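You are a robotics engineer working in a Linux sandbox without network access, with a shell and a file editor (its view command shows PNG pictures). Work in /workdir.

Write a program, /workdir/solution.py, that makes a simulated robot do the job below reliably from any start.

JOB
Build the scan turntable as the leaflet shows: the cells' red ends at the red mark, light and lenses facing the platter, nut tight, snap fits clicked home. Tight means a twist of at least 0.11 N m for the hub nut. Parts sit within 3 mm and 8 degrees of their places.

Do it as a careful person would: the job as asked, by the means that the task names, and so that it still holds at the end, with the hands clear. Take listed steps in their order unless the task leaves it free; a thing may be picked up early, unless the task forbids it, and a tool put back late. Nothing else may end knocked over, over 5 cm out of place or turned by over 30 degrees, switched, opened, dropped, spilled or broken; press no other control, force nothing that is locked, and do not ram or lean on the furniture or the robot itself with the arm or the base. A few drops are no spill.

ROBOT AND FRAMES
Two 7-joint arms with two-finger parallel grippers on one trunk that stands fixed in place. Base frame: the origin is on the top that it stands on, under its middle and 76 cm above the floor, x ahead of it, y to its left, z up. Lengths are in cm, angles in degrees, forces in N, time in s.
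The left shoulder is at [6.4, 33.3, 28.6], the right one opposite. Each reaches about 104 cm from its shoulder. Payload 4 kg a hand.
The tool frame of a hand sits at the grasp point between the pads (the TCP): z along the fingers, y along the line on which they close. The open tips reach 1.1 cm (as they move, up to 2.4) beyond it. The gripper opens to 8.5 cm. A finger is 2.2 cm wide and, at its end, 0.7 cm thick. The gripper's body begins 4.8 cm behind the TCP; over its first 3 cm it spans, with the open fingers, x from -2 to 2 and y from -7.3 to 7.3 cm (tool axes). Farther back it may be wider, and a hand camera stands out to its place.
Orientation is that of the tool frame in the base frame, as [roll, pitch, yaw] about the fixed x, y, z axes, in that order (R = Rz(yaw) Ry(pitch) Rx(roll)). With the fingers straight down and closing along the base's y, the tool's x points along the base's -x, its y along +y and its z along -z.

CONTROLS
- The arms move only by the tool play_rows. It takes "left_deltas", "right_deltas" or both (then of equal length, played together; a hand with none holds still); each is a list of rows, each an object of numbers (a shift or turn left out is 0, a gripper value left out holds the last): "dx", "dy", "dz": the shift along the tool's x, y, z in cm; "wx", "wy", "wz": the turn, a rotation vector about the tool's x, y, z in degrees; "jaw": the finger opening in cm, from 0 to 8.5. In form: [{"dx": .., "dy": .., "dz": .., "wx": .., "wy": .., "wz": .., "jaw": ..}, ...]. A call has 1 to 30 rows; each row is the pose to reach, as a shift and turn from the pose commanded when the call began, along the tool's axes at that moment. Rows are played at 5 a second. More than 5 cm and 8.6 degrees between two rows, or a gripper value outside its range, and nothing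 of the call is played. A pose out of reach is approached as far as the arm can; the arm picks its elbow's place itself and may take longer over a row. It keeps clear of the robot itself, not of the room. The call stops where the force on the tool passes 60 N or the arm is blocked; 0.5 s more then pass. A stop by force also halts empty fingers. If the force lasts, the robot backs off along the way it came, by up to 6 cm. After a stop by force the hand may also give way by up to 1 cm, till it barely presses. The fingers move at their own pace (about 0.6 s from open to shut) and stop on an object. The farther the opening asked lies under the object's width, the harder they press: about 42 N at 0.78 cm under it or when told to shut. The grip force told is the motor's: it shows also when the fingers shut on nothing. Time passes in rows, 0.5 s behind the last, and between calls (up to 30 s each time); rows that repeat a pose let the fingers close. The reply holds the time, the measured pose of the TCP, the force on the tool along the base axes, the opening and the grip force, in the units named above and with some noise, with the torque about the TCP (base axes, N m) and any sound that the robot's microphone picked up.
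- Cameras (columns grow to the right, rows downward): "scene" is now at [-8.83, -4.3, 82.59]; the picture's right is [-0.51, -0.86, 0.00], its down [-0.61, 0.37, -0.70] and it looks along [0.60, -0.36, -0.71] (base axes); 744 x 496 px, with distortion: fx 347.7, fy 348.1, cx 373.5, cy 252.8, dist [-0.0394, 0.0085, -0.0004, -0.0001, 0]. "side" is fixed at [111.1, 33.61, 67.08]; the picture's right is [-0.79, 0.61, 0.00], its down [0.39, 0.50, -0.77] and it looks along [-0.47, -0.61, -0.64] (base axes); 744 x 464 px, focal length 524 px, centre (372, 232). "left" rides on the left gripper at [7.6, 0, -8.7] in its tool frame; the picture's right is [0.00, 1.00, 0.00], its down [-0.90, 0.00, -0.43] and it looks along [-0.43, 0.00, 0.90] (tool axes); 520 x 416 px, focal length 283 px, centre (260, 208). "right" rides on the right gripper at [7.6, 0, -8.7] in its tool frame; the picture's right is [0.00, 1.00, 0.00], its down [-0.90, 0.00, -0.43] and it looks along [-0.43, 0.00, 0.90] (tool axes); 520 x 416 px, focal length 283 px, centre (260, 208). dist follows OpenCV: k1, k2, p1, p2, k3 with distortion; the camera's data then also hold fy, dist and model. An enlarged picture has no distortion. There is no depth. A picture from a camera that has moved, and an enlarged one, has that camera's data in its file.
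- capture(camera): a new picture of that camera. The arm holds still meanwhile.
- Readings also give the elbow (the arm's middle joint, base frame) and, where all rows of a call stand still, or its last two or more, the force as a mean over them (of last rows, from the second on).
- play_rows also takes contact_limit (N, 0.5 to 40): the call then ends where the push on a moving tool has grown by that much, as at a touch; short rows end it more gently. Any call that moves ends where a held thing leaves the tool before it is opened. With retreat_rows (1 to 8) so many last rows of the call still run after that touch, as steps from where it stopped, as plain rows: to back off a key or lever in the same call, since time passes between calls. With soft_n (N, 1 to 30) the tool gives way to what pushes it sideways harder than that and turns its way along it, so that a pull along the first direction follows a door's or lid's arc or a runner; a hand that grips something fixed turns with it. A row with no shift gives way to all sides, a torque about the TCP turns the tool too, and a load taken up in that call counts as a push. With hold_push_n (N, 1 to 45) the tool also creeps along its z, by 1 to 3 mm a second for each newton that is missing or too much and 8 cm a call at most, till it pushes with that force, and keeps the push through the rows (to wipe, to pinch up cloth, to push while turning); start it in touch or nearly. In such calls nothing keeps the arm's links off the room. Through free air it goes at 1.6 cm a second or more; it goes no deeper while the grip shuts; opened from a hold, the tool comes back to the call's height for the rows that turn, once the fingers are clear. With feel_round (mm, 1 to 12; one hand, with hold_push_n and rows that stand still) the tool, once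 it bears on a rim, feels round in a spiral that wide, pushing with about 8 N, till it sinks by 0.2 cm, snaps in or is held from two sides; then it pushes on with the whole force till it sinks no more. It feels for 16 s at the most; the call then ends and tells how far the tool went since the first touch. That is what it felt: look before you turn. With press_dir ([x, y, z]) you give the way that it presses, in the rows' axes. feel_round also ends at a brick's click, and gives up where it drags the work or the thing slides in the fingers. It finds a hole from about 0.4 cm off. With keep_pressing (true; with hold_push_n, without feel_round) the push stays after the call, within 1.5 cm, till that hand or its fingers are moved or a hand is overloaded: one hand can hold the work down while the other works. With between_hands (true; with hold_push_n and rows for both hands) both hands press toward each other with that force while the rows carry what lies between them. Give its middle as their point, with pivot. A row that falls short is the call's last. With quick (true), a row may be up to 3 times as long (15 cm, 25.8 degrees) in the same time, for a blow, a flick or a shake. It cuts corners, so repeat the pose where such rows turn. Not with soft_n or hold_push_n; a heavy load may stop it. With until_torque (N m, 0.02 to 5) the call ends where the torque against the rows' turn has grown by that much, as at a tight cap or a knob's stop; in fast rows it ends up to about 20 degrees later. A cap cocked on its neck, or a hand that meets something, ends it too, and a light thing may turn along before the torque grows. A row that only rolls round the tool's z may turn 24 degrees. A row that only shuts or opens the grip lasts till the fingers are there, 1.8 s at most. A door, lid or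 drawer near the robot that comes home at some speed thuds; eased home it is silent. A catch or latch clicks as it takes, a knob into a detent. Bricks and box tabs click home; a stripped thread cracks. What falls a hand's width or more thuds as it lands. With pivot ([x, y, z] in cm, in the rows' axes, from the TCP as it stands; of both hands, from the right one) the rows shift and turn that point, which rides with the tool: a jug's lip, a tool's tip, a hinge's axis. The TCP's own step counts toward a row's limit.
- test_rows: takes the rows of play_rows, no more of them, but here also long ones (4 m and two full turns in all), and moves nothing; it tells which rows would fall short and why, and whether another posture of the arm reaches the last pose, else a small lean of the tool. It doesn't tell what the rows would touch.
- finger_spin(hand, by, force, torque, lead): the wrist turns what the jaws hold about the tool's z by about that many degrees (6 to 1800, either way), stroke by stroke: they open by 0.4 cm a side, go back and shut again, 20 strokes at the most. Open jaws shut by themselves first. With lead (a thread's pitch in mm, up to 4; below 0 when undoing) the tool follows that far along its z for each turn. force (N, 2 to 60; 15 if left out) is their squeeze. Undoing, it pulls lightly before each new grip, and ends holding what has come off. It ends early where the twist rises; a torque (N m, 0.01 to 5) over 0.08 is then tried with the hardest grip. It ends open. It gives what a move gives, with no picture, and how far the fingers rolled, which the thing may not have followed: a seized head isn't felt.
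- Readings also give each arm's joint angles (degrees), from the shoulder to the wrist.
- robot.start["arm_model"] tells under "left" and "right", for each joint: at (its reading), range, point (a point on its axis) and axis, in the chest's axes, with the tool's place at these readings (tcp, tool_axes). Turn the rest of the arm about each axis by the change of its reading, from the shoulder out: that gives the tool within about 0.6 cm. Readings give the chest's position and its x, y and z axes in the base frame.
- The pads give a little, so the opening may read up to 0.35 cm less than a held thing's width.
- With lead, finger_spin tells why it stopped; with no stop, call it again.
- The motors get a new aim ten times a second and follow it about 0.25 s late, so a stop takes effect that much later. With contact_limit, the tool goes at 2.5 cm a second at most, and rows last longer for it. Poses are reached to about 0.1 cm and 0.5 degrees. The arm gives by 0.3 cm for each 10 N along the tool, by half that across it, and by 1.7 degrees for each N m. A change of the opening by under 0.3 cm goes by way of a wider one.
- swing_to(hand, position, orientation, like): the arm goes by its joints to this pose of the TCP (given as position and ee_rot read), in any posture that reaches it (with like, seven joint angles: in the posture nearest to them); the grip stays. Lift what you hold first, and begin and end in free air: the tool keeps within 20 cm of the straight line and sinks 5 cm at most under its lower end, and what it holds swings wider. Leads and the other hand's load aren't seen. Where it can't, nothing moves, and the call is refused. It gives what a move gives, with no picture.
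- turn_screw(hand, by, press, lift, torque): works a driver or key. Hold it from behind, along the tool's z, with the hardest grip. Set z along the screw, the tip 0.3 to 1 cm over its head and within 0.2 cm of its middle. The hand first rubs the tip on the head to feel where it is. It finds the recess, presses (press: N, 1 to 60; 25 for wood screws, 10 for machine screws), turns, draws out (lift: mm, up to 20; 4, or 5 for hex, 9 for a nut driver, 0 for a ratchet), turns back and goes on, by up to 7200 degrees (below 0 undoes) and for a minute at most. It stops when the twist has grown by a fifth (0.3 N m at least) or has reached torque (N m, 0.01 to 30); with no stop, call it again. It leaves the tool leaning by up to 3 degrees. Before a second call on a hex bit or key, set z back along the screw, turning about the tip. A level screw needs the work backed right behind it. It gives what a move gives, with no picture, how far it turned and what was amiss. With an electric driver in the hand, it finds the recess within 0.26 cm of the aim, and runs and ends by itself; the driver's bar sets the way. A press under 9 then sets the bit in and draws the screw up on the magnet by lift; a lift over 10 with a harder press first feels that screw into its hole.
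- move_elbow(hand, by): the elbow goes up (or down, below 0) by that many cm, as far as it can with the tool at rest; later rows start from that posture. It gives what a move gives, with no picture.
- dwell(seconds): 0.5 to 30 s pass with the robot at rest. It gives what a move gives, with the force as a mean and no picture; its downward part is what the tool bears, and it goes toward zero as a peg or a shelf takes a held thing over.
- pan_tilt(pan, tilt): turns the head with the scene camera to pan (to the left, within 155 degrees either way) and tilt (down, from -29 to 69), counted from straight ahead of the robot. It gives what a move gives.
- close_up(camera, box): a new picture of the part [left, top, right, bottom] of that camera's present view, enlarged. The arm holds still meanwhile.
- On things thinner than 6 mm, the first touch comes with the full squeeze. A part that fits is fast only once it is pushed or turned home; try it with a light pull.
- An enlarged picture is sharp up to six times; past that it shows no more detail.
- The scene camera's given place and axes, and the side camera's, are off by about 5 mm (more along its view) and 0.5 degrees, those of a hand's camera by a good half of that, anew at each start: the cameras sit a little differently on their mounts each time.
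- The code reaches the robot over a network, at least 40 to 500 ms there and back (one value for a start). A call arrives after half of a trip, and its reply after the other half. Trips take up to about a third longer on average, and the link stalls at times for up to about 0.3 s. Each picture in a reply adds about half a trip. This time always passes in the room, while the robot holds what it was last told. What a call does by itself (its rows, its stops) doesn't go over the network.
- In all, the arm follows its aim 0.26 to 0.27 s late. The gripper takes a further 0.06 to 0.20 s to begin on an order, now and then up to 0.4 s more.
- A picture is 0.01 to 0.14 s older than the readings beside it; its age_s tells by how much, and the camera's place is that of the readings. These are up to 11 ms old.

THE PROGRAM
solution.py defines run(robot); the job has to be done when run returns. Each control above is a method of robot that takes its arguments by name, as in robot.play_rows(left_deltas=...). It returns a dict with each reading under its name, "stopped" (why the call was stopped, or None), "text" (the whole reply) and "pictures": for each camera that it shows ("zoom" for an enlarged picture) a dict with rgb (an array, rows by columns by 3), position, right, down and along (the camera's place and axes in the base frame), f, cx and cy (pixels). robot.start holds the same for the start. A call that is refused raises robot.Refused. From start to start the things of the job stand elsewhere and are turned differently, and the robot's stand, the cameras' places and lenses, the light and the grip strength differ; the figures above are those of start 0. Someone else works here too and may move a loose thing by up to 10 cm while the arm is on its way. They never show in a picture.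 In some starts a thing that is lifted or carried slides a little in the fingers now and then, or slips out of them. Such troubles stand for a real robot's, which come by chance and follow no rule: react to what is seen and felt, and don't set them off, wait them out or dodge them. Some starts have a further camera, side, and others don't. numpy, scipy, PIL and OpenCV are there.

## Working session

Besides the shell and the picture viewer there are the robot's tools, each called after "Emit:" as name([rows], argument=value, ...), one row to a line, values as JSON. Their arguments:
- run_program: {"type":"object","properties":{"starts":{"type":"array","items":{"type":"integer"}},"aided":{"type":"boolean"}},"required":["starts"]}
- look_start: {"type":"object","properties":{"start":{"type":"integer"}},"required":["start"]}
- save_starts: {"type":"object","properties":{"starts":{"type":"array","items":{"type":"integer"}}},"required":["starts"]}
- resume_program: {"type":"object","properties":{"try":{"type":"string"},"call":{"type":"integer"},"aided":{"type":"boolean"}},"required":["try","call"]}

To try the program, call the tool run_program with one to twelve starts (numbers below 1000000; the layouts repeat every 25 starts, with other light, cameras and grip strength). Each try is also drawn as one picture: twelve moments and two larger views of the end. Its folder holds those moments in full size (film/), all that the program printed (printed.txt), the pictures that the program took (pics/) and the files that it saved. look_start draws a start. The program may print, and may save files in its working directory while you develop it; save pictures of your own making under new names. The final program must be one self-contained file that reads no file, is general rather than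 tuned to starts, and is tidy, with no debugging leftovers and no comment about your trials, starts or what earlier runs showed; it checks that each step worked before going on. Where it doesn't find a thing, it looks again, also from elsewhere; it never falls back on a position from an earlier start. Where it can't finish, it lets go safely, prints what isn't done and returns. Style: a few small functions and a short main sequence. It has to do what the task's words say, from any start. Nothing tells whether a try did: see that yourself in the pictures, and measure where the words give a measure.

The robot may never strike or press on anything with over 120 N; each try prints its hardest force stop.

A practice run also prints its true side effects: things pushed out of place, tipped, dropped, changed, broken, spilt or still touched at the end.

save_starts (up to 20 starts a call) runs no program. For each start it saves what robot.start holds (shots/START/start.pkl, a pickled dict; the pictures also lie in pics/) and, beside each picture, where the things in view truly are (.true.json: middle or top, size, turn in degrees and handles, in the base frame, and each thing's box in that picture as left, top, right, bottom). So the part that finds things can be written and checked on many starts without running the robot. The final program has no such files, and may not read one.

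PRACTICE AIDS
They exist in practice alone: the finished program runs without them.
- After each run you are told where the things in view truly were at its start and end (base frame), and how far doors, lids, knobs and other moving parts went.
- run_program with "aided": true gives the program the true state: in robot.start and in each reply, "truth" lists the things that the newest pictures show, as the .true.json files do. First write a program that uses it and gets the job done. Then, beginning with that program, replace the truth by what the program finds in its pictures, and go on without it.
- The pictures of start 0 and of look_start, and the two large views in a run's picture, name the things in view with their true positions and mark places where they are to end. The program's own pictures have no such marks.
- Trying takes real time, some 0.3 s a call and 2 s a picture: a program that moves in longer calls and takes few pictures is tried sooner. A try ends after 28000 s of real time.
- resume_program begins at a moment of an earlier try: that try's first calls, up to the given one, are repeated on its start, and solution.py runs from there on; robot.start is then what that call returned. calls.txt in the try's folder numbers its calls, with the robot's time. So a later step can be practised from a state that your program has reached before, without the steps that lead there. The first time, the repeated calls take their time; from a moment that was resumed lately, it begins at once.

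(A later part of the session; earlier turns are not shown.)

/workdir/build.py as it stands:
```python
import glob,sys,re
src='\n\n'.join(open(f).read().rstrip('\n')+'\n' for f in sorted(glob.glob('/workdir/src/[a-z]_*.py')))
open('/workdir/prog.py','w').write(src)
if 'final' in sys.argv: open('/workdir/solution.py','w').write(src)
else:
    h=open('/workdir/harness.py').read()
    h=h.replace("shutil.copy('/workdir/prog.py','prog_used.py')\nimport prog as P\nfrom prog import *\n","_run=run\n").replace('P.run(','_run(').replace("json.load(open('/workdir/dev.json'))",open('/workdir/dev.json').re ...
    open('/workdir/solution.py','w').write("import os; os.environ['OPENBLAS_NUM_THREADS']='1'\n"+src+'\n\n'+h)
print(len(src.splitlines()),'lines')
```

Emit:
run_program(starts=[101,133,122,120,106,112,116,121,113,103], aided=true)

```text
start 101: the program ran to its end; ended at 1693 s after 651 calls; force stops 0; side effects: none; picture: runs/036_start101/film.png
truly, at the start (base frame, cm): control card middle [37.9, -60.4, 2.6], turned 121.0 degrees; support roller middle [58.0, -39.6, 2.1], turned 45.0 degrees; support roller middle [62.2, -35.4, 2.1], turned 45.0 degrees; support roller middle [66.5, -31.1, 2.1], turned 45.0 degrees; thrust bush middle [61.4, -29.6, 1.4], turned 144.0 degrees; dotted platter middle [68.3, -4.0, 2.0], turned 21.0 degrees; gear motor middle [39.0, -50.8, 2.4], turned -91.0 degrees; drive wheel middle [21.1, -51.4, 1.8], turned 24.0 degrees; battery cell middle [47.9, -52.1, 1.6], turned -85.0 degrees; battery cell middle [49.2, -43.5, 1.9], turned 45.0 degrees; battery cover middle [33.4, -24.8, 1.9], turned 138.0 degrees; speed knob middle [30.0, -35.6, 1.8], turned 69.0 degrees; hub nut middle [73.5, -19.6, 1.9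], turned -64.0 degrees; prop stage middle [81.7, -19.9, 2.6], turned 155.0 degrees; camera mast middle [73.1, 9.6, 7.6], turned 76.0 degrees; fill light middle [83.3, -6.0, 1.9], turned -38.0 degrees
truly, at the end (base frame, cm): control card middle [45.8, -34.8, 4.2], turned -135.0 degrees; support roller middle [48.8, -21.0, 3.3], turned 165.0 degrees; support roller middle [56.7, -18.9, 3.3], turned 45.0 degrees; support roller middle [54.7, -27.0, 3.3], turned 105.0 degrees; thrust bush middle [53.4, -22.3, 3.9], turned 153.0 degrees; dotted platter middle [53.4, -22.2, 5.5], turned 9.0 degrees; gear motor middle [47.9, -27.7, 3.6], turned 45.0 degrees; drive wheel middle [47.9, -27.7, 4.9], turned 83.0 degrees; battery cell middle [42.8, -31.7, 3.1], turned 45.0 degrees; battery cell middle [40.5, -29.5, 3.1], turned 45.0 degrees; battery cover middle [43.3, -32.3, 5.0], turned 45.0 degrees; speed knob middle [45.8, -34.8, 5.6], turned 68.0 degrees; hub nut middle [53.4, -22.3, 7.7], turned -59.0 degrees; prop stage middle [53.4, -22.2, 7.6], turned 153.0 degrees; camera mast middle [59.2, -16.5, 8.8], turned 45.0 degrees; fill light middle [58.3, -17.4, 11.3], turned 45.0 degrees
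cell: it is no longer where it was
The turntable is built.

start 133: the program ran to its end; ended at 1529 s after 621 calls; force stops 0; side effects: none; picture: runs/036_start133/film.png
truly, at the start (base frame, cm): control card middle [81.0, 15.4, 2.6], turned -77.0 degrees; support roller middle [60.8, 43.9, 2.1], turned 135.0 degrees; support roller middle [56.6, 48.1, 2.1], turned 135.0 degrees; support roller middle [52.3, 52.3, 2.1], turned 135.0 degrees; thrust bush middle [59.8, 51.9, 1.2], turned 54.0 degrees; dotted platter middle [25.8, 54.8, 2.0], turned 135.0 degrees; gear motor middle [76.7, 9.3, 2.4], turned -137.0 degrees; drive wheel middle [81.3, 31.0, 1.4], turned -112.0 degrees; battery cell middle [68.3, 38.6, 1.9], turned 135.0 degrees; battery cell middle [64.7, 35.0, 1.9], turned 135.0 degrees; battery cover middle [60.2, 23.3, 2.2], turned -45.0 degrees; speed knob middle [48.4, 19.2, 1.8], turned 93.0 degrees; hub nut middle [42.3, 57.6, 1.9], turned -175.0 degrees; prop stage middle [35.1, 62.4, 2.6], turned 161.0 degrees; camera mast middle [8.9, 73.2, 1.0], turned 29.0 degrees; fill light middle [18.2, 76.8, 1.0], turned -114.0 degrees
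truly, at the end (base frame, cm): control card middle [56.0, 31.7, 4.2], turned -45.0 degrees; support roller middle [40.1, 42.7, 3.3], turned -45.0 degrees; support roller middle [42.3, 34.6, 3.3], turned -106.0 degrees; support roller middle [48.2, 40.5, 3.3], turned -166.0 degrees; thrust bush middle [43.5, 39.3, 3.9], turned 21.0 degrees; dotted platter middle [43.5, 39.3, 5.5], turned 99.0 degrees; gear motor middle [49.0, 33.8, 3.6], turned -45.0 degrees; drive wheel middle [49.0, 33.8, 4.9], turned -59.0 degrees; battery cell middle [53.0, 28.6, 3.1], turned 135.0 degrees; battery cell middle [50.7, 26.4, 3.1], turned 135.0 degrees; battery cover middle [53.5, 29.2, 5.0], turned 135.0 degrees; speed knob middle [56.0, 31.7, 5.6], turned 94.0 degrees; hub nut middle [43.5, 39.3, 7.7], turned 163.0 degrees; prop stage middle [43.5, 39.3, 7.6], turned 120.0 degrees; camera mast middle [37.7, 45.1, 8.8], turned 135.0 degrees; fill light middle [38.6, 44.2, 11.3], turned 137.0 degrees
The turntable is built.

start 122: the program ran to its end; ended at 1558 s after 726 calls; force stops 0; side effects: none; picture: runs/036_start122/film.png
truly, at the start (base frame, cm): control card middle [81.2, 15.7, 2.6], turned -112.0 degrees; support roller middle [60.8, 43.9, 2.1], turned 135.0 degrees; support roller middle [56.6, 48.1, 2.1], turned 135.0 degrees; support roller middle [52.3, 52.3, 2.1], turned 135.0 degrees; thrust bush middle [48.4, 62.1, 1.4], turned 146.0 degrees; dotted platter middle [28.1, 55.5, 2.0], turned -24.0 degrees; gear motor middle [53.6, 14.3, 2.4], turned -164.0 degrees; drive wheel middle [84.3, 25.3, 1.8], turned 81.0 degrees; battery cell middle [73.4, 32.4, 1.6], turned 26.0 degrees; battery cell middle [59.8, 37.9, 1.6],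 turned -18.0 degrees; battery cover middle [72.2, 6.0, 2.2], turned -16.0 degrees; speed knob middle [59.6, 50.7, 1.8], turned 143.0 degrees; hub nut middle [44.8, 58.1, 1.9], turned 151.0 degrees; prop stage middle [35.7, 69.6, 2.6], turned -98.0 degrees; camera mast middle [11.2, 44.2, 6.7], turned 5.0 degrees; fill light middle [22.7, 67.8, 1.9], turned 135.0 degrees
truly, at the end (base frame, cm): control card middle [56.1, 31.7, 4.2], turned -45.0 degrees; support roller middle [40.1, 42.6, 3.3], turned 135.0 degrees; support roller middle [42.2, 34.6, 3.3], turned -105.0 degrees; support roller middle [48.1, 40.5, 3.3], turned -165.0 degrees; thrust bush middle [43.5, 39.3, 3.9], turned 118.0 degrees; dotted platter middle [43.4, 39.3, 5.5], turned -62.0 degrees; gear motor middle [48.9, 33.8, 3.6], turned 134.0 degrees; drive wheel middle [48.9, 33.8, 4.9], turned 107.0 degrees; battery cell middle [52.9, 28.7, 3.1], turned 135.0 degrees; battery cell middle [50.6, 26.4, 3.1], turned 135.0 degrees; battery cover middle [53.5, 29.2, 5.0], turned 135.0 degrees; speed knob middle [56.1, 31.7, 5.6], turned 127.0 degrees; hub nut middle [43.4, 39.3, 7.7], turned 129.0 degrees; prop stage middle [43.4, 39.3, 7.6], turned -137.0 degrees; camera mast middle [37.7, 45.1, 8.8], turned 135.0 degrees; fill light middle [38.5, 44.2, 11.3], turned 135.0 degrees
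mast: it slipped out of the fingers
light: it is no longer where it was
The turntable is built.

start 120: the program ran to its end; ended at 1682 s after 709 calls; force stops 0; side effects: none; picture: runs/036_start120/film.png
truly, at the start (base frame, cm): control card middle [42.6, -47.2, 2.6], turned -161.0 degrees; support roller middle [58.0, -39.6, 2.1], turned 45.0 degrees; support roller middle [62.2, -35.4, 2.1], turned 45.0 degrees; support roller middle [66.5, -31.1, 2.1], turned 45.0 degrees; thrust bush middle [49.7, -11.5, 1.4], turned -49.0 degrees; dotted platter middle [68.7, -3.1, 2.0], turned 60.0 degrees; gear motor middle [25.5, -61.6, 2.1], turned -19.0 degrees; drive wheel middle [26.5, -37.7, 1.8], turned 165.0 degrees; battery cell middle [52.7, -47.1, 1.9], turned 45.0 degrees; battery cell middle [50.9, -39.7, 1.6], turned -1.0 degrees; battery cover middle [26.8, -47.6, 2.2], turned 128.0 degrees; speed knob middle [21.9, -42.9, 1.8], turned 110.0 degrees; hub nut middle [67.9, -23.4, 1.9], turned 46.0 degrees; prop stage middle [78.5, -12.7, 2.6], turned -96.0 degrees; camera mast middle [48.3, -3.7, 6.7], turned -35.0 degrees; fill light middle [82.0, -1.5, 1.9], turned 45.0 degrees
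truly, at the end (base frame, cm): control card middle [45.8, -34.8, 4.2], turned -135.0 degrees; support roller middle [54.6, -26.9, 3.3], turned -75.0 degrees; support roller middle [48.7, -21.0, 3.3], turned 165.0 degrees; support roller middle [56.9, -18.8, 3.3], turned -135.0 degrees; thrust bush middle [53.4, -22.2, 3.9], turned 23.0 degrees; dotted platter middle [53.4, -22.2, 5.5], turned 43.0 degrees; gear motor middle [47.9, -27.7, 3.6], turned 45.0 degrees; drive wheel middle [47.9, -27.7, 4.9], turned -169.0 degrees; battery cell middle [40.5, -29.4, 3.1], turned 45.0 degrees; battery cell middle [42.8, -31.7, 3.1], turned 45.0 degrees; battery cover middle [43.3, -32.3, 5.0], turned 45.0 degrees; speed knob middle [45.8, -34.8, 5.6], turned 136.0 degrees; hub nut middle [53.4, -22.3, 7.7], turned 55.0 degrees; prop stage middle [53.4, -22.2, 7.6], turned -98.0 degrees; camera mast middle [59.2, -16.5, 8.8], turned 45.0 degrees; fill light middle [58.3, -17.4, 11.3], turned 46.0 degrees
cover: it is no longer where it was
camera head: it slipped out of the fingers
The turntable is built.

start 106: the simulator could not run this start; take another

start 112: the program ran to its end; ended at 1587 s after 656 calls; force stops 0; side effects: none; picture: runs/036_start112/film.png
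truly, at the start (base frame, cm): control card middle [86.0, 19.8, 2.6], turned -158.0 degrees; support roller middle [60.8, 43.9, 2.1], turned 135.0 degrees; support roller middle [56.6, 48.1, 2.1], turned 135.0 degrees; support roller middle [52.3, 52.3, 2.1], turned 135.0 degrees; thrust bush middle [35.9, 66.5, 1.4], turned -176.0 degrees; dotted platter middle [21.1, 48.6, 2.0], turned 147.0 degrees; gear motor middle [74.1, 29.1, 2.4], turned -156.0 degrees; drive wheel middle [62.9, 26.0, 1.8], turned -64.0 degrees; battery cell middle [68.9, 40.2, 1.6], turned 64.0 degrees; battery cell middle [64.7, 35.0, 1.9], turned 135.0 degrees; battery cover middle [67.6, 11.5, 2.2], turned 39.0 degrees; speed knob middle [59.8, 8.3, 1.8], turned 99.0 degrees; hub nut middle [37.8, 54.9, 1.9], turned -99.0 degrees; prop stage middle [33.5, 34.1, 2.6], turned 135.0 degrees; camera mast middle [23.2, 32.5, 6.7], turned 45.0 degrees; fill light middle [11.0, 62.5, 1.9], turned 94.0 degrees
truly, at the end (base frame, cm): control card middle [56.1, 31.7, 4.2], turned 135.0 degrees; support roller middle [40.1, 42.7, 3.3], turned 135.0 degrees; support roller middle [48.1, 40.6, 3.3], turned 14.0 degrees; support roller middle [42.2, 34.7, 3.3], turned 73.0 degrees; thrust bush middle [43.5, 39.3, 3.9], turned 144.0 degrees; dotted platter middle [43.5, 39.3, 5.5], turned 114.0 degrees; gear motor middle [49.0, 33.8, 3.6], turned 135.0 degrees; drive wheel middle [49.0, 33.8, 4.9], turned -59.0 degrees; battery cell middle [52.9, 28.7, 3.1], turned 135.0 degrees; battery cell middle [50.7, 26.4, 3.1], turned 135.0 degrees; battery cover middle [53.5, 29.2, 5.0], turned 135.0 degrees; speed knob middle [56.1, 31.7, 5.6], turned 124.0 degrees; hub nut middle [43.5, 39.3, 7.7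], turned -158.0 degrees; prop stage middle [43.5, 39.3, 7.6], turned 137.0 degrees; camera mast middle [37.7, 45.1, 8.8], turned 135.0 degrees; fill light middle [38.6, 44.2, 11.3], turned 136.0 degrees
platter: it is no longer where it was
The turntable is built.

start 116: the program ran to its end; ended at 1459 s after 686 calls; force stops 0; side effects: none; picture: runs/036_start116/film.png
truly, at the start (base frame, cm): control card middle [83.2, 22.6, 2.6], turned 66.0 degrees; support roller middle [60.8, 43.9, 2.1], turned 135.0 degrees; support roller middle [56.6, 48.1, 2.1], turned 135.0 degrees; support roller middle [52.4, 52.4, 2.1], turned 135.0 degrees; thrust bush middle [30.0, 72.7, 1.4], turned -163.0 degrees; dotted platter middle [23.1, 49.3, 2.0], turned 121.0 degrees; gear motor middle [76.4, 8.5, 2.4], turned -129.0 degrees; drive wheel middle [73.4, 21.1, 1.8], turned -67.0 degrees; battery cell middle [68.3, 38.6, 1.9], turned 135.0 degrees; battery cell middle [63.1, 36.8, 2.0], turned 122.0 degrees; battery cover middle [61.7, 9.4, 2.2], turned -178.0 degrees; speed knob middle [58.2, 39.0, 1.8], turned -131.0 degrees; hub nut middle [41.4, 55.7, 1.9], turned -31.0 degrees; prop stage middle [27.6, 82.1, 2.2], turned 154.0 degrees; camera mast middle [13.4, 57.0, 7.6], turned 126.0 degrees; fill light middle [19.2, 73.6, 1.6], turned 56.0 degrees
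truly, at the end (base frame, cm): control card middle [56.0, 31.6, 4.2], turned 135.0 degrees; support roller middle [40.1, 42.7, 3.3], turned -45.0 degrees; support roller middle [42.2, 34.6, 3.3], turned 75.0 degrees; support roller middle [48.1, 40.5, 3.3], turned 15.0 degrees; thrust bush middle [43.5, 39.2, 3.9], turned 150.0 degrees; dotted platter middle [43.5, 39.2, 5.5], turned 90.0 degrees; gear motor middle [49.0, 33.7, 3.6], turned -45.0 degrees; drive wheel middle [49.0, 33.7, 4.9], turned -59.0 degrees; battery cell middle [50.7, 26.4, 3.1], turned 135.0 degrees; battery cell middle [52.9, 28.6, 3.1], turned 135.0 degrees; battery cover middle [53.5, 29.2, 5.0], turned 135.0 degrees; speed knob middle [56.0, 31.6, 5.6], turned -144.0 degrees; hub nut middle [43.5, 39.3, 7.7], turned -50.0 degrees; prop stage middle [43.5, 39.2, 7.6], turned 85.0 degrees; camera mast middle [37.7, 45.1, 8.8], turned 134.0 degrees; fill light middle [38.6, 44.2, 11.3], turned 135.0 degrees
cell: the fingers did not get hold of it
The turntable is built.

start 121: the program ran to its end; ended at 1387 s after 636 calls; force stops 0; side effects: none; picture: runs/036_start121/film.png
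truly, at the start (base frame, cm): control card middle [80.5, 9.6, 2.3], turned 103.0 degrees; support roller middle [60.8, 43.9, 2.1], turned 135.0 degrees; support roller middle [56.6, 48.1, 2.1], turned 135.0 degrees; support roller middle [52.3, 52.3, 2.1], turned 135.0 degrees; thrust bush middle [25.2, 36.3, 0.5], turned -27.0 degrees; dotted platter middle [25.8, 54.8, 2.0], turned 135.0 degrees; gear motor middle [74.9, 19.6, 2.4], turned 107.0 degrees; drive wheel middle [46.4, 19.6, 1.4], turned -38.0 degrees; battery cell middle [74.7, 31.5, 1.6], turned -52.0 degrees; battery cell middle [70.0, 28.5, 1.6], turned 110.0 degrees; battery cover middle [64.6, 7.4, 2.2], turned 45.0 degrees; speed knob middle [68.5, 41.8, 1.8], turned 132.0 degrees; hub nut middle [45.4, 56.6, 1.9], turned 38.0 degrees; prop stage middle [35.3, 73.9, 2.6], turned -47.0 degrees; camera mast middle [35.7, 59.8, 7.6], turned 153.0 degrees; fill light middle [22.7, 67.8, 1.9], turned 135.0 degrees
truly, at the end (base frame, cm): control card middle [56.1, 31.7, 4.2], turned -45.0 degrees; support roller middle [40.1, 42.7, 3.3], turned 135.0 degrees; support roller middle [48.2, 40.5, 3.3], turned -165.0 degrees; support roller middle [42.2, 34.6, 3.3], turned -105.0 degrees; thrust bush middle [43.5, 39.3, 3.9], turned -30.0 degrees; dotted platter middle [43.4, 39.2, 5.5], turned 58.0 degrees; gear motor middle [48.9, 33.7, 3.6], turned 135.0 degrees; drive wheel middle [48.9, 33.7, 4.9], turned 47.0 degrees; battery cell middle [50.6, 26.4, 3.1], turned 135.0 degrees; battery cell middle [52.9, 28.6, 3.1], turned 135.0 degrees; battery cover middle [53.5, 29.2, 5.0], turned 135.0 degrees; speed knob middle [56.1, 31.7, 5.6], turned 115.0 degrees; hub nut middle [43.5, 39.2,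 7.7], turned 20.0 degrees; prop stage middle [43.4, 39.2, 7.6], turned -89.0 degrees; camera mast middle [37.7, 45.1, 8.8], turned 135.0 degrees; fill light middle [38.6, 44.2, 11.3], turned 135.0 degrees
The turntable is built.

start 113: the program ran to its end; ended at 1670 s after 705 calls; force stops 0; side effects: none; picture: runs/036_start113/film.png
truly, at the start (base frame, cm): control card middle [31.4, -54.3, 2.6], turned 110.0 degrees; support roller middle [58.0, -39.6, 2.1], turned 45.0 degrees; support roller middle [62.2, -35.4, 2.1], turned 45.0 degrees; support roller middle [66.5, -31.1, 2.1], turned 45.0 degrees; thrust bush middle [68.4, -23.8, 1.4], turned -15.0 degrees; dotted platter middle [68.9, -4.6, 2.0], turned 45.0 degrees; gear motor middle [25.9, -32.5, 2.1], turned 59.0 degrees; drive wheel middle [51.8, -38.3, 1.8], turned 169.0 degrees; battery cell middle [59.3, -44.0, 1.6], turned -131.0 degrees; battery cell middle [49.2, -43.5, 1.9], turned 45.0 degrees; battery cover middle [20.5, -43.6, 2.2], turned 113.0 degrees; speed knob middle [33.3, -34.4, 1.8], turned -150.0 degrees; hub nut middle [73.7, -19.0, 1.9], turned -139.0 degrees; prop stage middle [95.7, 1.3, 1.7], turned 1.0 degrees; camera mast middle [55.5, 1.7, 6.7], turned -89.0 degrees; fill light middle [83.5, 0.5, 1.9], turned -33.0 degrees
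truly, at the end (base frame, cm): control card middle [45.9, -34.9, 4.2], turned -135.0 degrees; support roller middle [54.7, -27.0, 3.3], turned 105.0 degrees; support roller middle [48.7, -21.0, 3.3], turned -15.0 degrees; support roller middle [56.8, -18.8, 3.3], turned 45.0 degrees; thrust bush middle [53.5, -22.3, 3.9], turned -12.0 degrees; dotted platter middle [53.5, -22.2, 5.5], turned 36.0 degrees; gear motor middle [47.9, -27.8, 3.6], turned 45.0 degrees; drive wheel middle [47.9, -27.8, 4.9], turned -177.0 degrees; battery cell middle [42.8, -31.8, 3.1], turned 45.0 degrees; battery cell middle [40.6, -29.5, 3.1], turned 45.0 degrees; battery cover middle [43.4, -32.3, 5.0], turned 45.0 degrees; speed knob middle [45.9, -34.9, 5.6], turned -146.0 degrees; hub nut middle [53.4, -22.3, 7.7], turned -152.0 degrees; prop stage middle [53.5, -22.2, 7.6], turned 86.0 degrees; camera mast middle [59.2, -16.5, 8.8], turned 45.0 degrees; fill light middle [58.3, -17.4, 11.3], turned 46.0 degrees
The turntable is built.

start 103: the program ran to its end; ended at 1581 s after 634 calls; force stops 0; side effects: none; picture: runs/036_start103/film.png
truly, at the start (base frame, cm): control card middle [29.3, -68.8, 2.6], turned -147.0 degrees; support roller middle [54.5, -43.2, 2.1], turned 45.0 degrees; support roller middle [58.7, -38.9, 2.1], turned 45.0 degrees; support roller middle [62.9, -34.7, 2.1], turned 45.0 degrees; thrust bush middle [64.3, -40.6, 1.1], turned 90.0 degrees; dotted platter middle [66.4, -10.1, 2.0], turned 47.0 degrees; gear motor middle [27.7, -61.1, 2.4], turned 12.0 degrees; drive wheel middle [25.7, -35.6, 1.8], turned -49.0 degrees; battery cell middle [58.0, -45.3, 1.6], turned -126.0 degrees; battery cell middle [48.7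, -46.6, 1.6], turned 70.0 degrees; battery cover middle [21.9, -44.4, 2.2], turned 12.0 degrees; speed knob middle [45.2, -52.8, 1.8], turned 69.0 degrees; hub nut middle [69.8, -22.6, 1.9], turned 45.0 degrees; prop stage middle [77.2, -23.6, 2.6], turned -77.0 degrees; camera mast middle [57.2, 6.0, 6.7], turned 54.0 degrees; fill light middle [82.8, -4.1, 1.9], turned -117.0 degrees
truly, at the end (base frame, cm): control card middle [42.4, -38.3, 4.2], turned -135.0 degrees; support roller middle [51.1, -30.4, 3.3], turned -75.0 degrees; support roller middle [45.2, -24.5, 3.3], turned -15.0 degrees; support roller middle [53.2, -22.3, 3.3], turned 45.0 degrees; thrust bush middle [49.9, -25.7, 3.9], turned 147.0 degrees; dotted platter middle [49.9, -25.7, 5.5], turned 32.0 degrees; gear motor middle [44.3, -31.2, 3.6], turned 45.0 degrees; drive wheel middle [44.3, -31.2, 4.9], turned -36.0 degrees; battery cell middle [39.2, -35.2, 3.1], turned 45.0 degrees; battery cell middle [36.9, -33.0, 3.1], turned 45.0 degrees; battery cover middle [39.8, -35.8, 5.0], turned 45.0 degrees; speed knob middle [42.4, -38.3, 5.6], turned 73.0 degrees; hub nut middle [49.8, -25.7, 7.7], turned 57.0 degrees; prop stage middle [49.9, -25.7, 7.6], turned -72.0 degrees; camera mast middle [55.6, -20.0, 8.8], turned 45.0 degrees; fill light middle [54.7, -20.9, 11.3], turned 45.0 degrees
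knob: it is no longer where it was
The turntable is built.
```

```bash
cd /workdir; ls runs | grep ^036; for d in runs/036_*; do echo "== $d"; grep -E 'SETBACK|leant|REFUSED|pop|thud|NOT SEEN|crack' $d/log.txt | cut -c1-220; done; ls runs/036_start101; cat harness.py | head -120
```

```text
036_start101
036_start103
036_start112
036_start113
036_start116
036_start120
036_start121
036_start122
036_start133
== runs/036_start101
[118 318s]   SETBACK in pick it is no longer where it was
[132 344s]   inspect NOT SEEN
== runs/036_start103
[199 475s]   SETBACK in pick it is no longer where it was
[215 504s]   inspect NOT SEEN
== runs/036_start112
[395 878s]   SETBACK in pick it is no longer where it was
[415 915s]   inspect NOT SEEN
== runs/036_start113
[236 547s]   inspect NOT SEEN
== runs/036_start116
[112 246s]   SETBACK in grasp the fingers did not get hold of it
== runs/036_start120
[165 378s]   SETBACK in pick it is no longer where it was
[177 401s]   inspect NOT SEEN
[616 1492s]   SETBACK in move it slipped out of the fingers
== runs/036_start121
== runs/036_start122
[511 1162s]   SETBACK in move it slipped out of the fingers
[608 1343s]   SETBACK in pick it is no longer where it was
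[623 1370s]   inspect NOT SEEN
== runs/036_start133
calls.txt
end.png
film
film.png
log.txt
pics
printed.txt
rec.pkl
solution.py
"""Development wrapper: runs prog.py and logs what it does (to log.txt in the run's folder)."""
import os; os.environ['OPENBLAS_NUM_THREADS']='1'
import sys; sys.path.insert(0,'/workdir')
import pickle,time,re,importlib.util,shutil,traceback
import numpy as np, cv2
cv2.setNumThreads(1); np.set_printoptions(precision=2,suppress=True,linewidth=220)
shutil.copy('/workdir/prog.py','prog_used.py')
import prog as P
from prog import *
NAMES={'control card':CARD,'support roller':ROLLER,'thrust bush':BUSH,'dotted platter':PLATTER,'gear motor':MOTOR,'drive wheel':WHEEL,'battery cell':CELL,'battery cover':COVER,'speed knob':KNOB,'hub nut':NUT,'prop stage':STAGE,'camera mast':MAST,'fill light':LIGHT}
S=dict(job=None,t=0,calls=0,truth=[],pics=0,t0=time.time(),home=None); F=open('log.txt','w'); REC=open('rec.pkl','wb')
def log(*a): print(f"[{S['calls']} {S['t']:.0f}s]",*a,file=F,flush=True)
def rel(T): return inv(S['job'].base.pose)@T
def where(t):
    tr=[x for x in S['truth'] if NAMES.get(x['name']) is t.kind]
    e=min((t.middle-x['centre'] for x in tr),key=norm,default=None)
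    return f"{t.kind.name} at {apply(inv(S['job'].base.pose),t.middle)} upset {upset(t.kind,t.pose):.1f} score {t.score:.2f}"+(f' err {e}' if e is not None else '')
def rec(tag,**k): pickle.dump((tag,k),REC); REC.flush()
def pack(v): return dict(png=cv2.imencode('.png',v.rgb)[1],n=v.n,focal=v.focal,centre=v.centre,tool=v.tool,opening=v.opening,truth=v.truth)
def th(t): return (t.kind.name,t.pose.copy(),t.score)
class Proxy:
    def __init__(s,r): s.r=r; s.start=r.start; s.Refused=r.Refused
    def __getattr__(s,n):
        def f(**k):
            S['calls']+=1
            try: r=getattr(s.r,n)(**k)
            except s.Refused as e: log('   REFUSED',n,e); raise
            S['t']=r.get('t',S['t'])
            if r.get('pictures'): S['truth']=r.get('truth') or []
            notes=[l for l in r['text'].split('\n') if l and not re.match(r'(t|left_\w+|right_\w+|left_joint angles|right_joint angles|(left|right)_mean force|chest \w+|head pan, tilt):|(left|right) joints allow',l)]
            notes=[x for x in notes if not re.match('hardest press|stops so far',x) and 'changed by as much' not in x and not(n=='move_elbow' and 'out of reach' in x)]
            if any('leant' in x for x in notes): notes.insert(0,str({k_:v for k_,v in r.items() if 'angles' in k_ or 'elbow' in k_ or '_position' in k_}).replace(' ',''))
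            if n!='close_up' and notes: log('     ',n,' | '.join(x[:330 if n=='finger_spin' or x[0]=='{' else 110] for x in notes))
            elif 'heard' in r['text']: log('      close_up',r['text'][:200])
            return r
        return f
def wrap(owner,name,after,before=None):
    f=getattr(owner,name)
    def g(*a,**k):
        if before: before(*a,**k)
        try: r=f(*a,**k)
        except Setback as e:
            if not getattr(e,'logged',0): log('  SETBACK in',name,e); e.logged=1
            raise
        if after: after(r,*a,**k)
        return r
    setattr(owner,name,g)
def pic(v,arm,*a,**k):
    v.n=S['calls']; v.opening=arm.opening; v.truth=S['truth']; S['last']=v; S['views']=S.get('views',[])[-40:]+[v]
wrap(Arm,'picture',pic)
def surveyed(r,j):
    C=inv(MOUNT)@j.arm.camera.mount
    log('base',j.base.pose[:3,3],rotvec(j.base.pose),f'{j.base.score:.2f}','mount',C[:3,3],rotvec(C),'cast',j.arm.camera.cast,j.arm.side,f'cpu {time.process_time():.0f}')
    log('loose',' '.join(f'{t.kind.name.split()[-1]}({p[0]:.0f},{p[1]:.0f}){t.score:.2f}' for t in j.loose for p in [apply(inv(j.base.pose),t.middle)]))
    rec('survey',views=[pack(v) for v in S['views'] if v.camera is j.arm.camera],base=j.base.pose,mount=j.arm.camera.mount,cast=j.arm.camera.cast,side=j.arm.side,loose=[th(t) for t in j.loose])
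wrap(Job,'survey',surveyed)
def fit_list(j): return [(p.kind.name,T.copy(),1) for p,T in j.fitted.items()]
def insp0(j,p): S['guess']=th(p); S['n0']=S['calls']
def insp(r,j,p):
    log('  inspect',where(p) if r else 'NOT SEEN',*([f'moved {norm(p.pose[:3,3]-S["guess"][1][:3,3]):.2f}'] if r else []))
    V=[v for v in S['views'] if v.n>S['n0']][:4]
    rec('inspect',views=[pack(v) for v in V[::2]],wide=[pack(v) for v in V[1::2]],fitted=fit_list(j),guess=S['guess'],part=th(p),ok=bool(r),others=[th(t) for t in j.others(p)],mount=j.arm.camera.mount)
wrap(Job,'inspect',insp,insp0)
_wh=whereabouts
def whereabouts(views,bench,kind,others):
    r=_wh(views,bench,kind,others); log('  whereabouts',len(views),[where(t) for t in r])
    rec('search',views=[pack(v) for v in views],kind=kind.name,fitted=fit_list(S['job']),others=[th(t) for t in others]); return r
def pick0(j,p,plan,views):
    g=plan.grip; log(f'  grip w {g.hold.width} open {g.opening:.1f} cost {g.cost:.0f} tilt {tilts(plan.start@g.tool):.0f}->{tilts(plan.goal@g.tool):.0f} goal',rel(plan.goal)[:3,3],'tool',g.tool[:3,3])
    rec('plan',start=plan.start,goal=plan.goal,tool=g.tool,width=g.hold.width,opening=g.opening,clutter=np.packbits(j.bench.clutter))
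def picked(r,j,p,plan,views): log(f'  picked opening {j.arm.opening:.2f} q',j.arm.angles.round()); rec('above',views=[pack(S['views'][-2])],part=th(p))
wrap(Job,'pick',picked,pick0)
def inhand(r,j,p,*a):
    E=Thing(p.kind,j.held); log('  in hand: seen-held',r.middle-E.middle,rotvec(r.pose@inv(j.held)),f'score {r.score:.2f}',where(p).partition('err')[2])
    rec('hand',views=[pack(S['last'])],part=th(p),held=j.held,seen=th(r))
wrap(Job,'in_hand',inhand)
wrap(Job,'sink',lambda r,j,home,gently:log(f'  sink over {r:.2f} aside',apply(placed(inv(j.base.pose),[0,0,0]),(j.arm.pose-home)[:3,3])[:2],'F',j.arm.force))
wrap(Job,'insert',lambda r,j,p,seat:log('  inserted',rel(j.arm.pose@j.held)[:3,3]-rel(seat)[:3,3],j.arm.clicks,'F',j.arm.force))
wrap(Job,'press',lambda r,j,p:log('  pressed',p.kind.name,j.arm.clicks))
wrap(Job,'tighten',lambda r,j,p,seat:log('  tightened fast',p.tight))
wrap(Job,'grasp',None); wrap(Job,'release',lambda r,j,p,g:None,lambda j,p,g:j.held is None and log('  release empty: opening',j.arm.opening,'z',j.arm.pose[2,3].round(2))); wrap(Job,'move',None); wrap(Job,'locate',None); wrap(Job,'recover',lambda r,j,p,g:log('  recovered, score',round(p.score,2)))
wrap(Job,'review',lambda r,j,p:log('  reviewed; fitted',len(j.fitted)))
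def adv0(j,p):
    if time.time()-S['t0']>DEV.get('real',4200): raise TimeoutError
    if S.get('part') is not p: S['part']=p; log('==',p.kind.name)
    if p.kind.name in DEV.get('fakepop',[]) and j.arm.clicks>0 and not S.get('faked'):
        S['faked']=1; log('  TEST pull'); L=likenesses(p.kind,p.pose); pl=plan_move(j.arm,j.terrain(p),p,L,L); g=pl.start@pl.grip.tool
        j.arm.travel(g@shift(z=-3),j.terrain(),jaw=pl.grip.opening); j.grasp(p,pl.grip,g); j.arm.line(shift(z=.2)@j.arm.aim,.1); j.release(p,pl.grip); p.presses=0
def advanced(r,j,p):
    if p in j.fitted:
        seat=next((T for o,T in j.fitted.items() if o.kind is p.support),np.eye(4))@p.seat; q=Thing(p.kind,j.fitted[p])
        log('DONE',p.kind.name,q.middle-apply(seat,p.kind.model.middle),f'{misfit(q,seat)[1]:.1f}deg cpu {time.process_time():.0f} real {time.time()-S["t0"]:.0f}')
wrap(Job,'advance',advanced,adv0)
def fb0(j,*a): S['b0']=j.base
wrap(Job,'follow_base',lambda r,j,*a:log('  base moved',(inv(S['b0'].pose)@j.base.pose)[:2,3],rotvec(inv(S['b0'].pose)@j.base.pose)[2:],f'{j.base.score:.2f}' if r else 'UNSEEN'),fb0)
def made(r,j,robot): S.update(job=j); j.parts=[p for p in j.parts if p.kind.name not in DEV.get('skip',[])]
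wrap(Job,'__init__',made)
import json
DEV=json.load(open('/workdir/dev.json'))
def run(robot):
    try: P.run(Proxy(robot))
    except TimeoutError: print('DEV TIMEOUT'); log('DEV TIMEOUT')
    except Exception: log(traceback.format_exc()); raise
    j=S['job']; log('END',len(j.fitted))
    if j.bench:
      with contextlib.suppress(Setback):
        T=j.terrain(); vs=[]
        for _ in range(2): vs.append(j.look(T,apply(j.base.pose,(-2,0,5)),17,45,45,vs))
        cv2.imwrite('end.png',np.hstack([v.rgb for v in vs])[...,::-1]); rec('end',views=[pack(v) for v in vs],fitted=fit_list(j))
```

```bash
cd /workdir; python - <<'EOF'
import cv2,glob,numpy as np
ims=[cv2.imread(f) for f in sorted(glob.glob('runs/036_*/end.png'))]
print([i.shape for i in ims])
ims=[cv2.resize(i,(640,256),interpolation=cv2.INTER_AREA) for i in ims]
cv2.imwrite('tmp.png',np.vstack([np.hstack(ims[i:i+3]) for i in (0,3,6)]))
EOF
for d in runs/036_*; do echo "== $d"; grep -E '^\[[0-9]+ [0-9]+s\] DONE' $d/log.txt | awk '{ $1="";$2=""; print }' | cut -c1-60 | tail -4; grep -c sink $d/log.txt; grep 'tightened' $d/log.txt; done
```

```text
[(416, 1040, 3), (416, 1040, 3), (416, 1040, 3), (416, 1040, 3), (416, 1040, 3), (416, 1040, 3), (416, 1040, 3), (416, 1040, 3), (416, 1040, 3)]
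== runs/036_start101
  DONE stage [ 0.08 -0.02 0.05] 0.0deg cpu 134 real 1852
  DONE mast [ 0. -0.01 0.06] 0.7deg cpu 138 real 1927
  DONE light [-0.03 0.03 0.02] 0.5deg cpu 145 real 2064
  DONE camera head [0.06 0.05 0.02] 0.0deg cpu 151 real 2197
17
[473 1283s]   tightened fast True
== runs/036_start103
  DONE stage [0.08 0. 0.04] 0.0deg cpu 138 real 1936
  DONE mast [-0. -0.01 0.07] 0.3deg cpu 145 real 2024
  DONE light [ 0.01 -0.03 -0.01] 2.6deg cpu 152 real 2127
  DONE camera head [0.03 0. 0.12] 0.0deg cpu 156 real 2197
17
[492 1257s]   tightened fast True
== runs/036_start112
  DONE stage [-0.01 -0.03 -0.04] 0.0deg cpu 150 real 1898
  DONE mast [0.01 0.02 0.03] 0.8deg cpu 156 real 1993
  DONE light [-0.04 0.02 -0.04] 3.1deg cpu 163 real 2085
  DONE camera head [ 0.03 -0.03 0.06] 0.3deg cpu 167 real 21
17
[506 1276s]   tightened fast True
== runs/036_start113
  DONE stage [ 0.09 -0.01 0.02] 0.0deg cpu 154 real 1940
  DONE mast [ 0.05 -0.01 0.07] 0.4deg cpu 161 real 2026
  DONE light [-0.08 0.02 -0.06] 0.4deg cpu 168 real 2122
  DONE camera head [-0.01 0.03 0.01] 0.2deg cpu 174 real 225
18
[470 1206s]   tightened fast True
== runs/036_start116
  DONE stage [-0.03 0.07 0. ] 0.0deg cpu 129 real 1789
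  DONE mast [0.07 0.11 0.05] 0.1deg cpu 133 real 1866
  DONE light [-0.1 -0.01 -0.02] 0.0deg cpu 137 real 1954
  DONE camera head [-0.03 -0.07 0.11] 0.1deg cpu 143 real 20
21
[499 1141s]   tightened fast True
== runs/036_start120
  DONE stage [0.06 0.02 0.02] 0.0deg cpu 154 real 1870
  DONE mast [ 0. -0.01 0.03] 1.3deg cpu 160 real 1949
  DONE light [-0.01 0.06 0.03] 2.3deg cpu 165 real 2032
  DONE camera head [0.05 0.05 0.12] 0.3deg cpu 190 real 2250
18
[505 1254s]   tightened fast True
== runs/036_start121
  DONE stage [-0.02 0.01 0.01] 0.0deg cpu 139 real 1699
  DONE mast [-0.02 -0.02 0.08] 0.5deg cpu 144 real 1764
  DONE light [-0.02 0.01 -0.05] 2.8deg cpu 148 real 1852
  DONE camera head [-0.01 -0.02 0.14] 1.1deg cpu 154 real 19
22
[472 1092s]   tightened fast True
== runs/036_start122
  DONE stage [ 0.08 0.04 -0.01] 0.0deg cpu 144 real 1658
  DONE mast [-0.02 0.02 0.05] 0.6deg cpu 160 real 1879
  DONE light [-0.02 0.07 -0.07] 0.2deg cpu 173 real 2036
  DONE camera head [ 0.01 -0.01 0.22] 3.6deg cpu 178 real 21
18
[454 1053s]   tightened fast True
== runs/036_start133
  DONE stage [ 0.02 -0.03 -0.02] 0.0deg cpu 164 real 1794
  DONE mast [ 0.04 -0.01 0.06] 2.0deg cpu 175 real 1950
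  DONE light [-0.01 0.05 -0.09] 2.8deg cpu 180 real 2047
  DONE camera head [ 0.05 -0.02 0.09] 1.7deg cpu 184 real 21
17
[450 1160s]   tightened fast True
```

View /workdir/tmp.png

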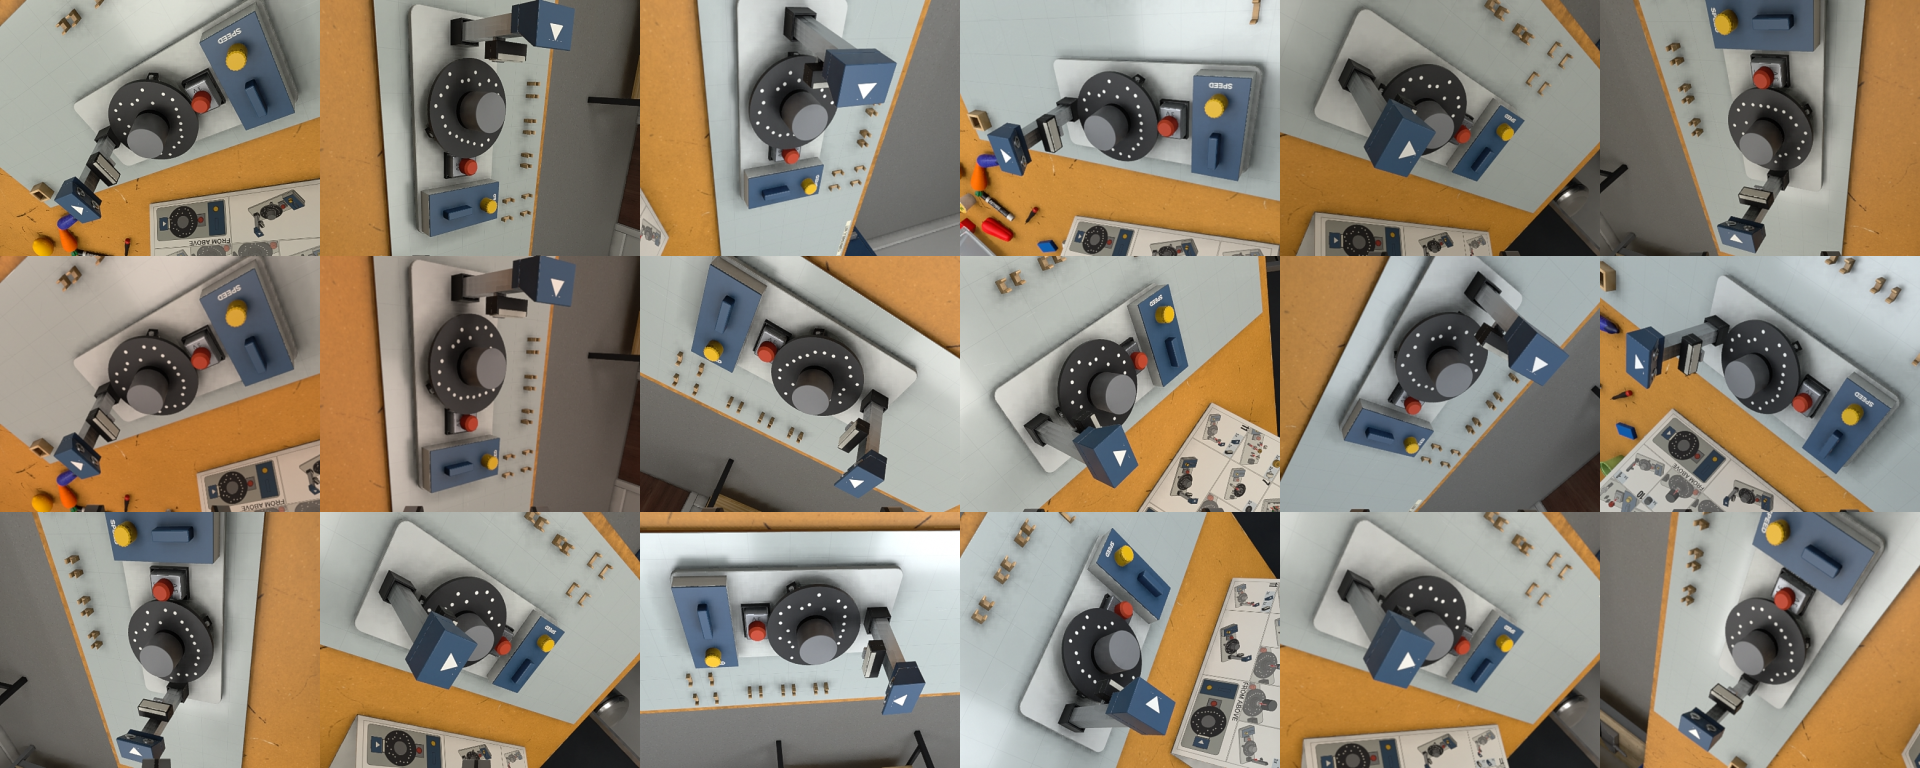

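```bash
cd /workdir; tail -22 runs/036_start122/log.txt | cut -c1-200; echo; grep -A12 '== cell' runs/036_start116/log.txt | cut -c1-200 | tail -16; cp -r src src_036; python build.py final; python lint.py; grep -nE 'open\(|pickle|import |print\(' solution.py
```

```text
[643 1414s]   in hand: seen-held [-0.03  0.02 -0.03] [ 0.14 -1.42 -0.04] score 0.87  [-0.02 -0.04  0.01]
[643 1414s]   picked opening 4.81 q [-73.  43. -17. 104.  20.  36.  87.]
[650 1426s]   in hand: seen-held [-0.03  0.02 -0.04] [ 0.15 -1.54 -0.04] score 0.89  [0.06 0.   0.04]
[652 1430s]   sink over 0.07 aside [0.01 0.04] F [-0.5  0.   0. ]
[653 1432s]       play_rows heard: snap
[653 1432s]   inserted [ 0.02  0.02 -0.07] 1 F [-1.58 -0.22  7.11]
[661 1444s]   base moved [ 0.03 -0.05] [0.26] 0.67
[661 1444s]   inspect light at [6.88 0.07 9.22] upset 0.0 score 0.80 err [ 0.04 -0.04  0.01] moved 0.03
[661 1444s] DONE light [-0.02  0.07 -0.07] 0.2deg cpu 173 real 2036
[661 1444s] == camera head
[669 1460s]   inspect camera head at [ 43.43 -10.41  -0.96] upset 67.5 score 0.74 moved 0.32
[669 1460s]   grip w 5.38 open 6.7 cost 0 tilt 37->30 goal [ 9.46  0.03 12.55] tool [0.19 0.   3.08]
[680 1479s]   in hand: seen-held [-0.11  0.   -0.1 ] [-0.08  0.42  0.46] score 0.67 
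[680 1479s]   picked opening 5.40 q [-91.  50.   9. 105. -61.  52. -30.]
[687 1492s]   in hand: seen-held [-0.14  0.   -0.04] [-0.07  0.41  0.38] score 0.64 
[692 1500s]   sink over 0.46 aside [-0.02 -0.01] F [-3.47 -0.69  3.56]
[694 1503s]       play_rows heard: snap
[694 1503s]   inserted [-0.01 -0.03  0.1 ] 1 F [-4.01 -1.53  7.5 ]
[706 1521s]   base moved [-0.01  0.08] [-0.32] 0.72
[706 1521s]   inspect camera head at [ 8.77  0.01 14.51] upset 3.5 score 0.72 moved 0.13
[706 1521s] DONE camera head [ 0.01 -0.01  0.22] 3.6deg cpu 178 real 2120
[707 1525s] END 17

[166 354s]   sink over 0.42 aside [-0.01 -0.04] F [-0.75 -0.06  3.4 ]
[167 356s]       play_rows heard: snap
--
[175 367s] == cell
[182 382s]   inspect cell at [-18.08 -17.03  -0.25] upset 0.0 score 0.77 err [-0.05 -0.05 -0.04] moved 0.05
[182 382s]   grip w 1.38 open 2.1 cost 14 tilt 0->0 goal [-14.24   4.01   1.05] tool [-1.98  0.    0.  ]
[188 392s]   in hand: seen-held [-0.06  0.01 -0.05] [ 0.    0.1  -0.04] score 0.72  [-0.04 -0.02 -0.04]
[188 392s]   picked opening 1.36 q [-5. 58.  0. 63. -0. 59. 51.]
[190 397s]   in hand: seen-held [-0.06  0.01 -0.05] [ 0.    0.1  -0.07] score 0.73  [-0.09  0.03 -0.04]
[193 403s]   sink over 0.35 aside [-0.01 -0.06] F [-1.32  0.68  3.74]
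[194 404s]       play_rows heard: snap
[194 404s]   inserted [-0.04 -0.06 -0.14] 1 F [-2.72  0.95  7.24]
[202 416s]   base moved [0. 0.] [-0.01] 0.71
[202 416s]   inspect cell at [-14.26   3.98   1.06] upset 0.0 score 0.71 err [-0.01 -0.03  0.07] moved 0.15
[202 416s] DONE cell [-0.04 -0.03  0.01] 0.7deg cpu 81 real 627
[202 416s] == cover
1961 lines
BIG match 29
7:import contextlib
8:import functools
9:import itertools
10:import re
11:from dataclasses import dataclass, replace
13:import cv2
14:import numpy as np
15:from numpy.lib.stride_tricks import sliding_window_view
16:from scipy import ndimage
17:from scipy.spatial.transform import Rotation
1935:                print(f'{part.kind.name}: {setback}')
1957:        print('The turntable is built.')
1959:        print(f'Stopped, as {setback}.')
1960:        print('Not fitted:', ', '.join(part.kind.name for part in job.undone))
```

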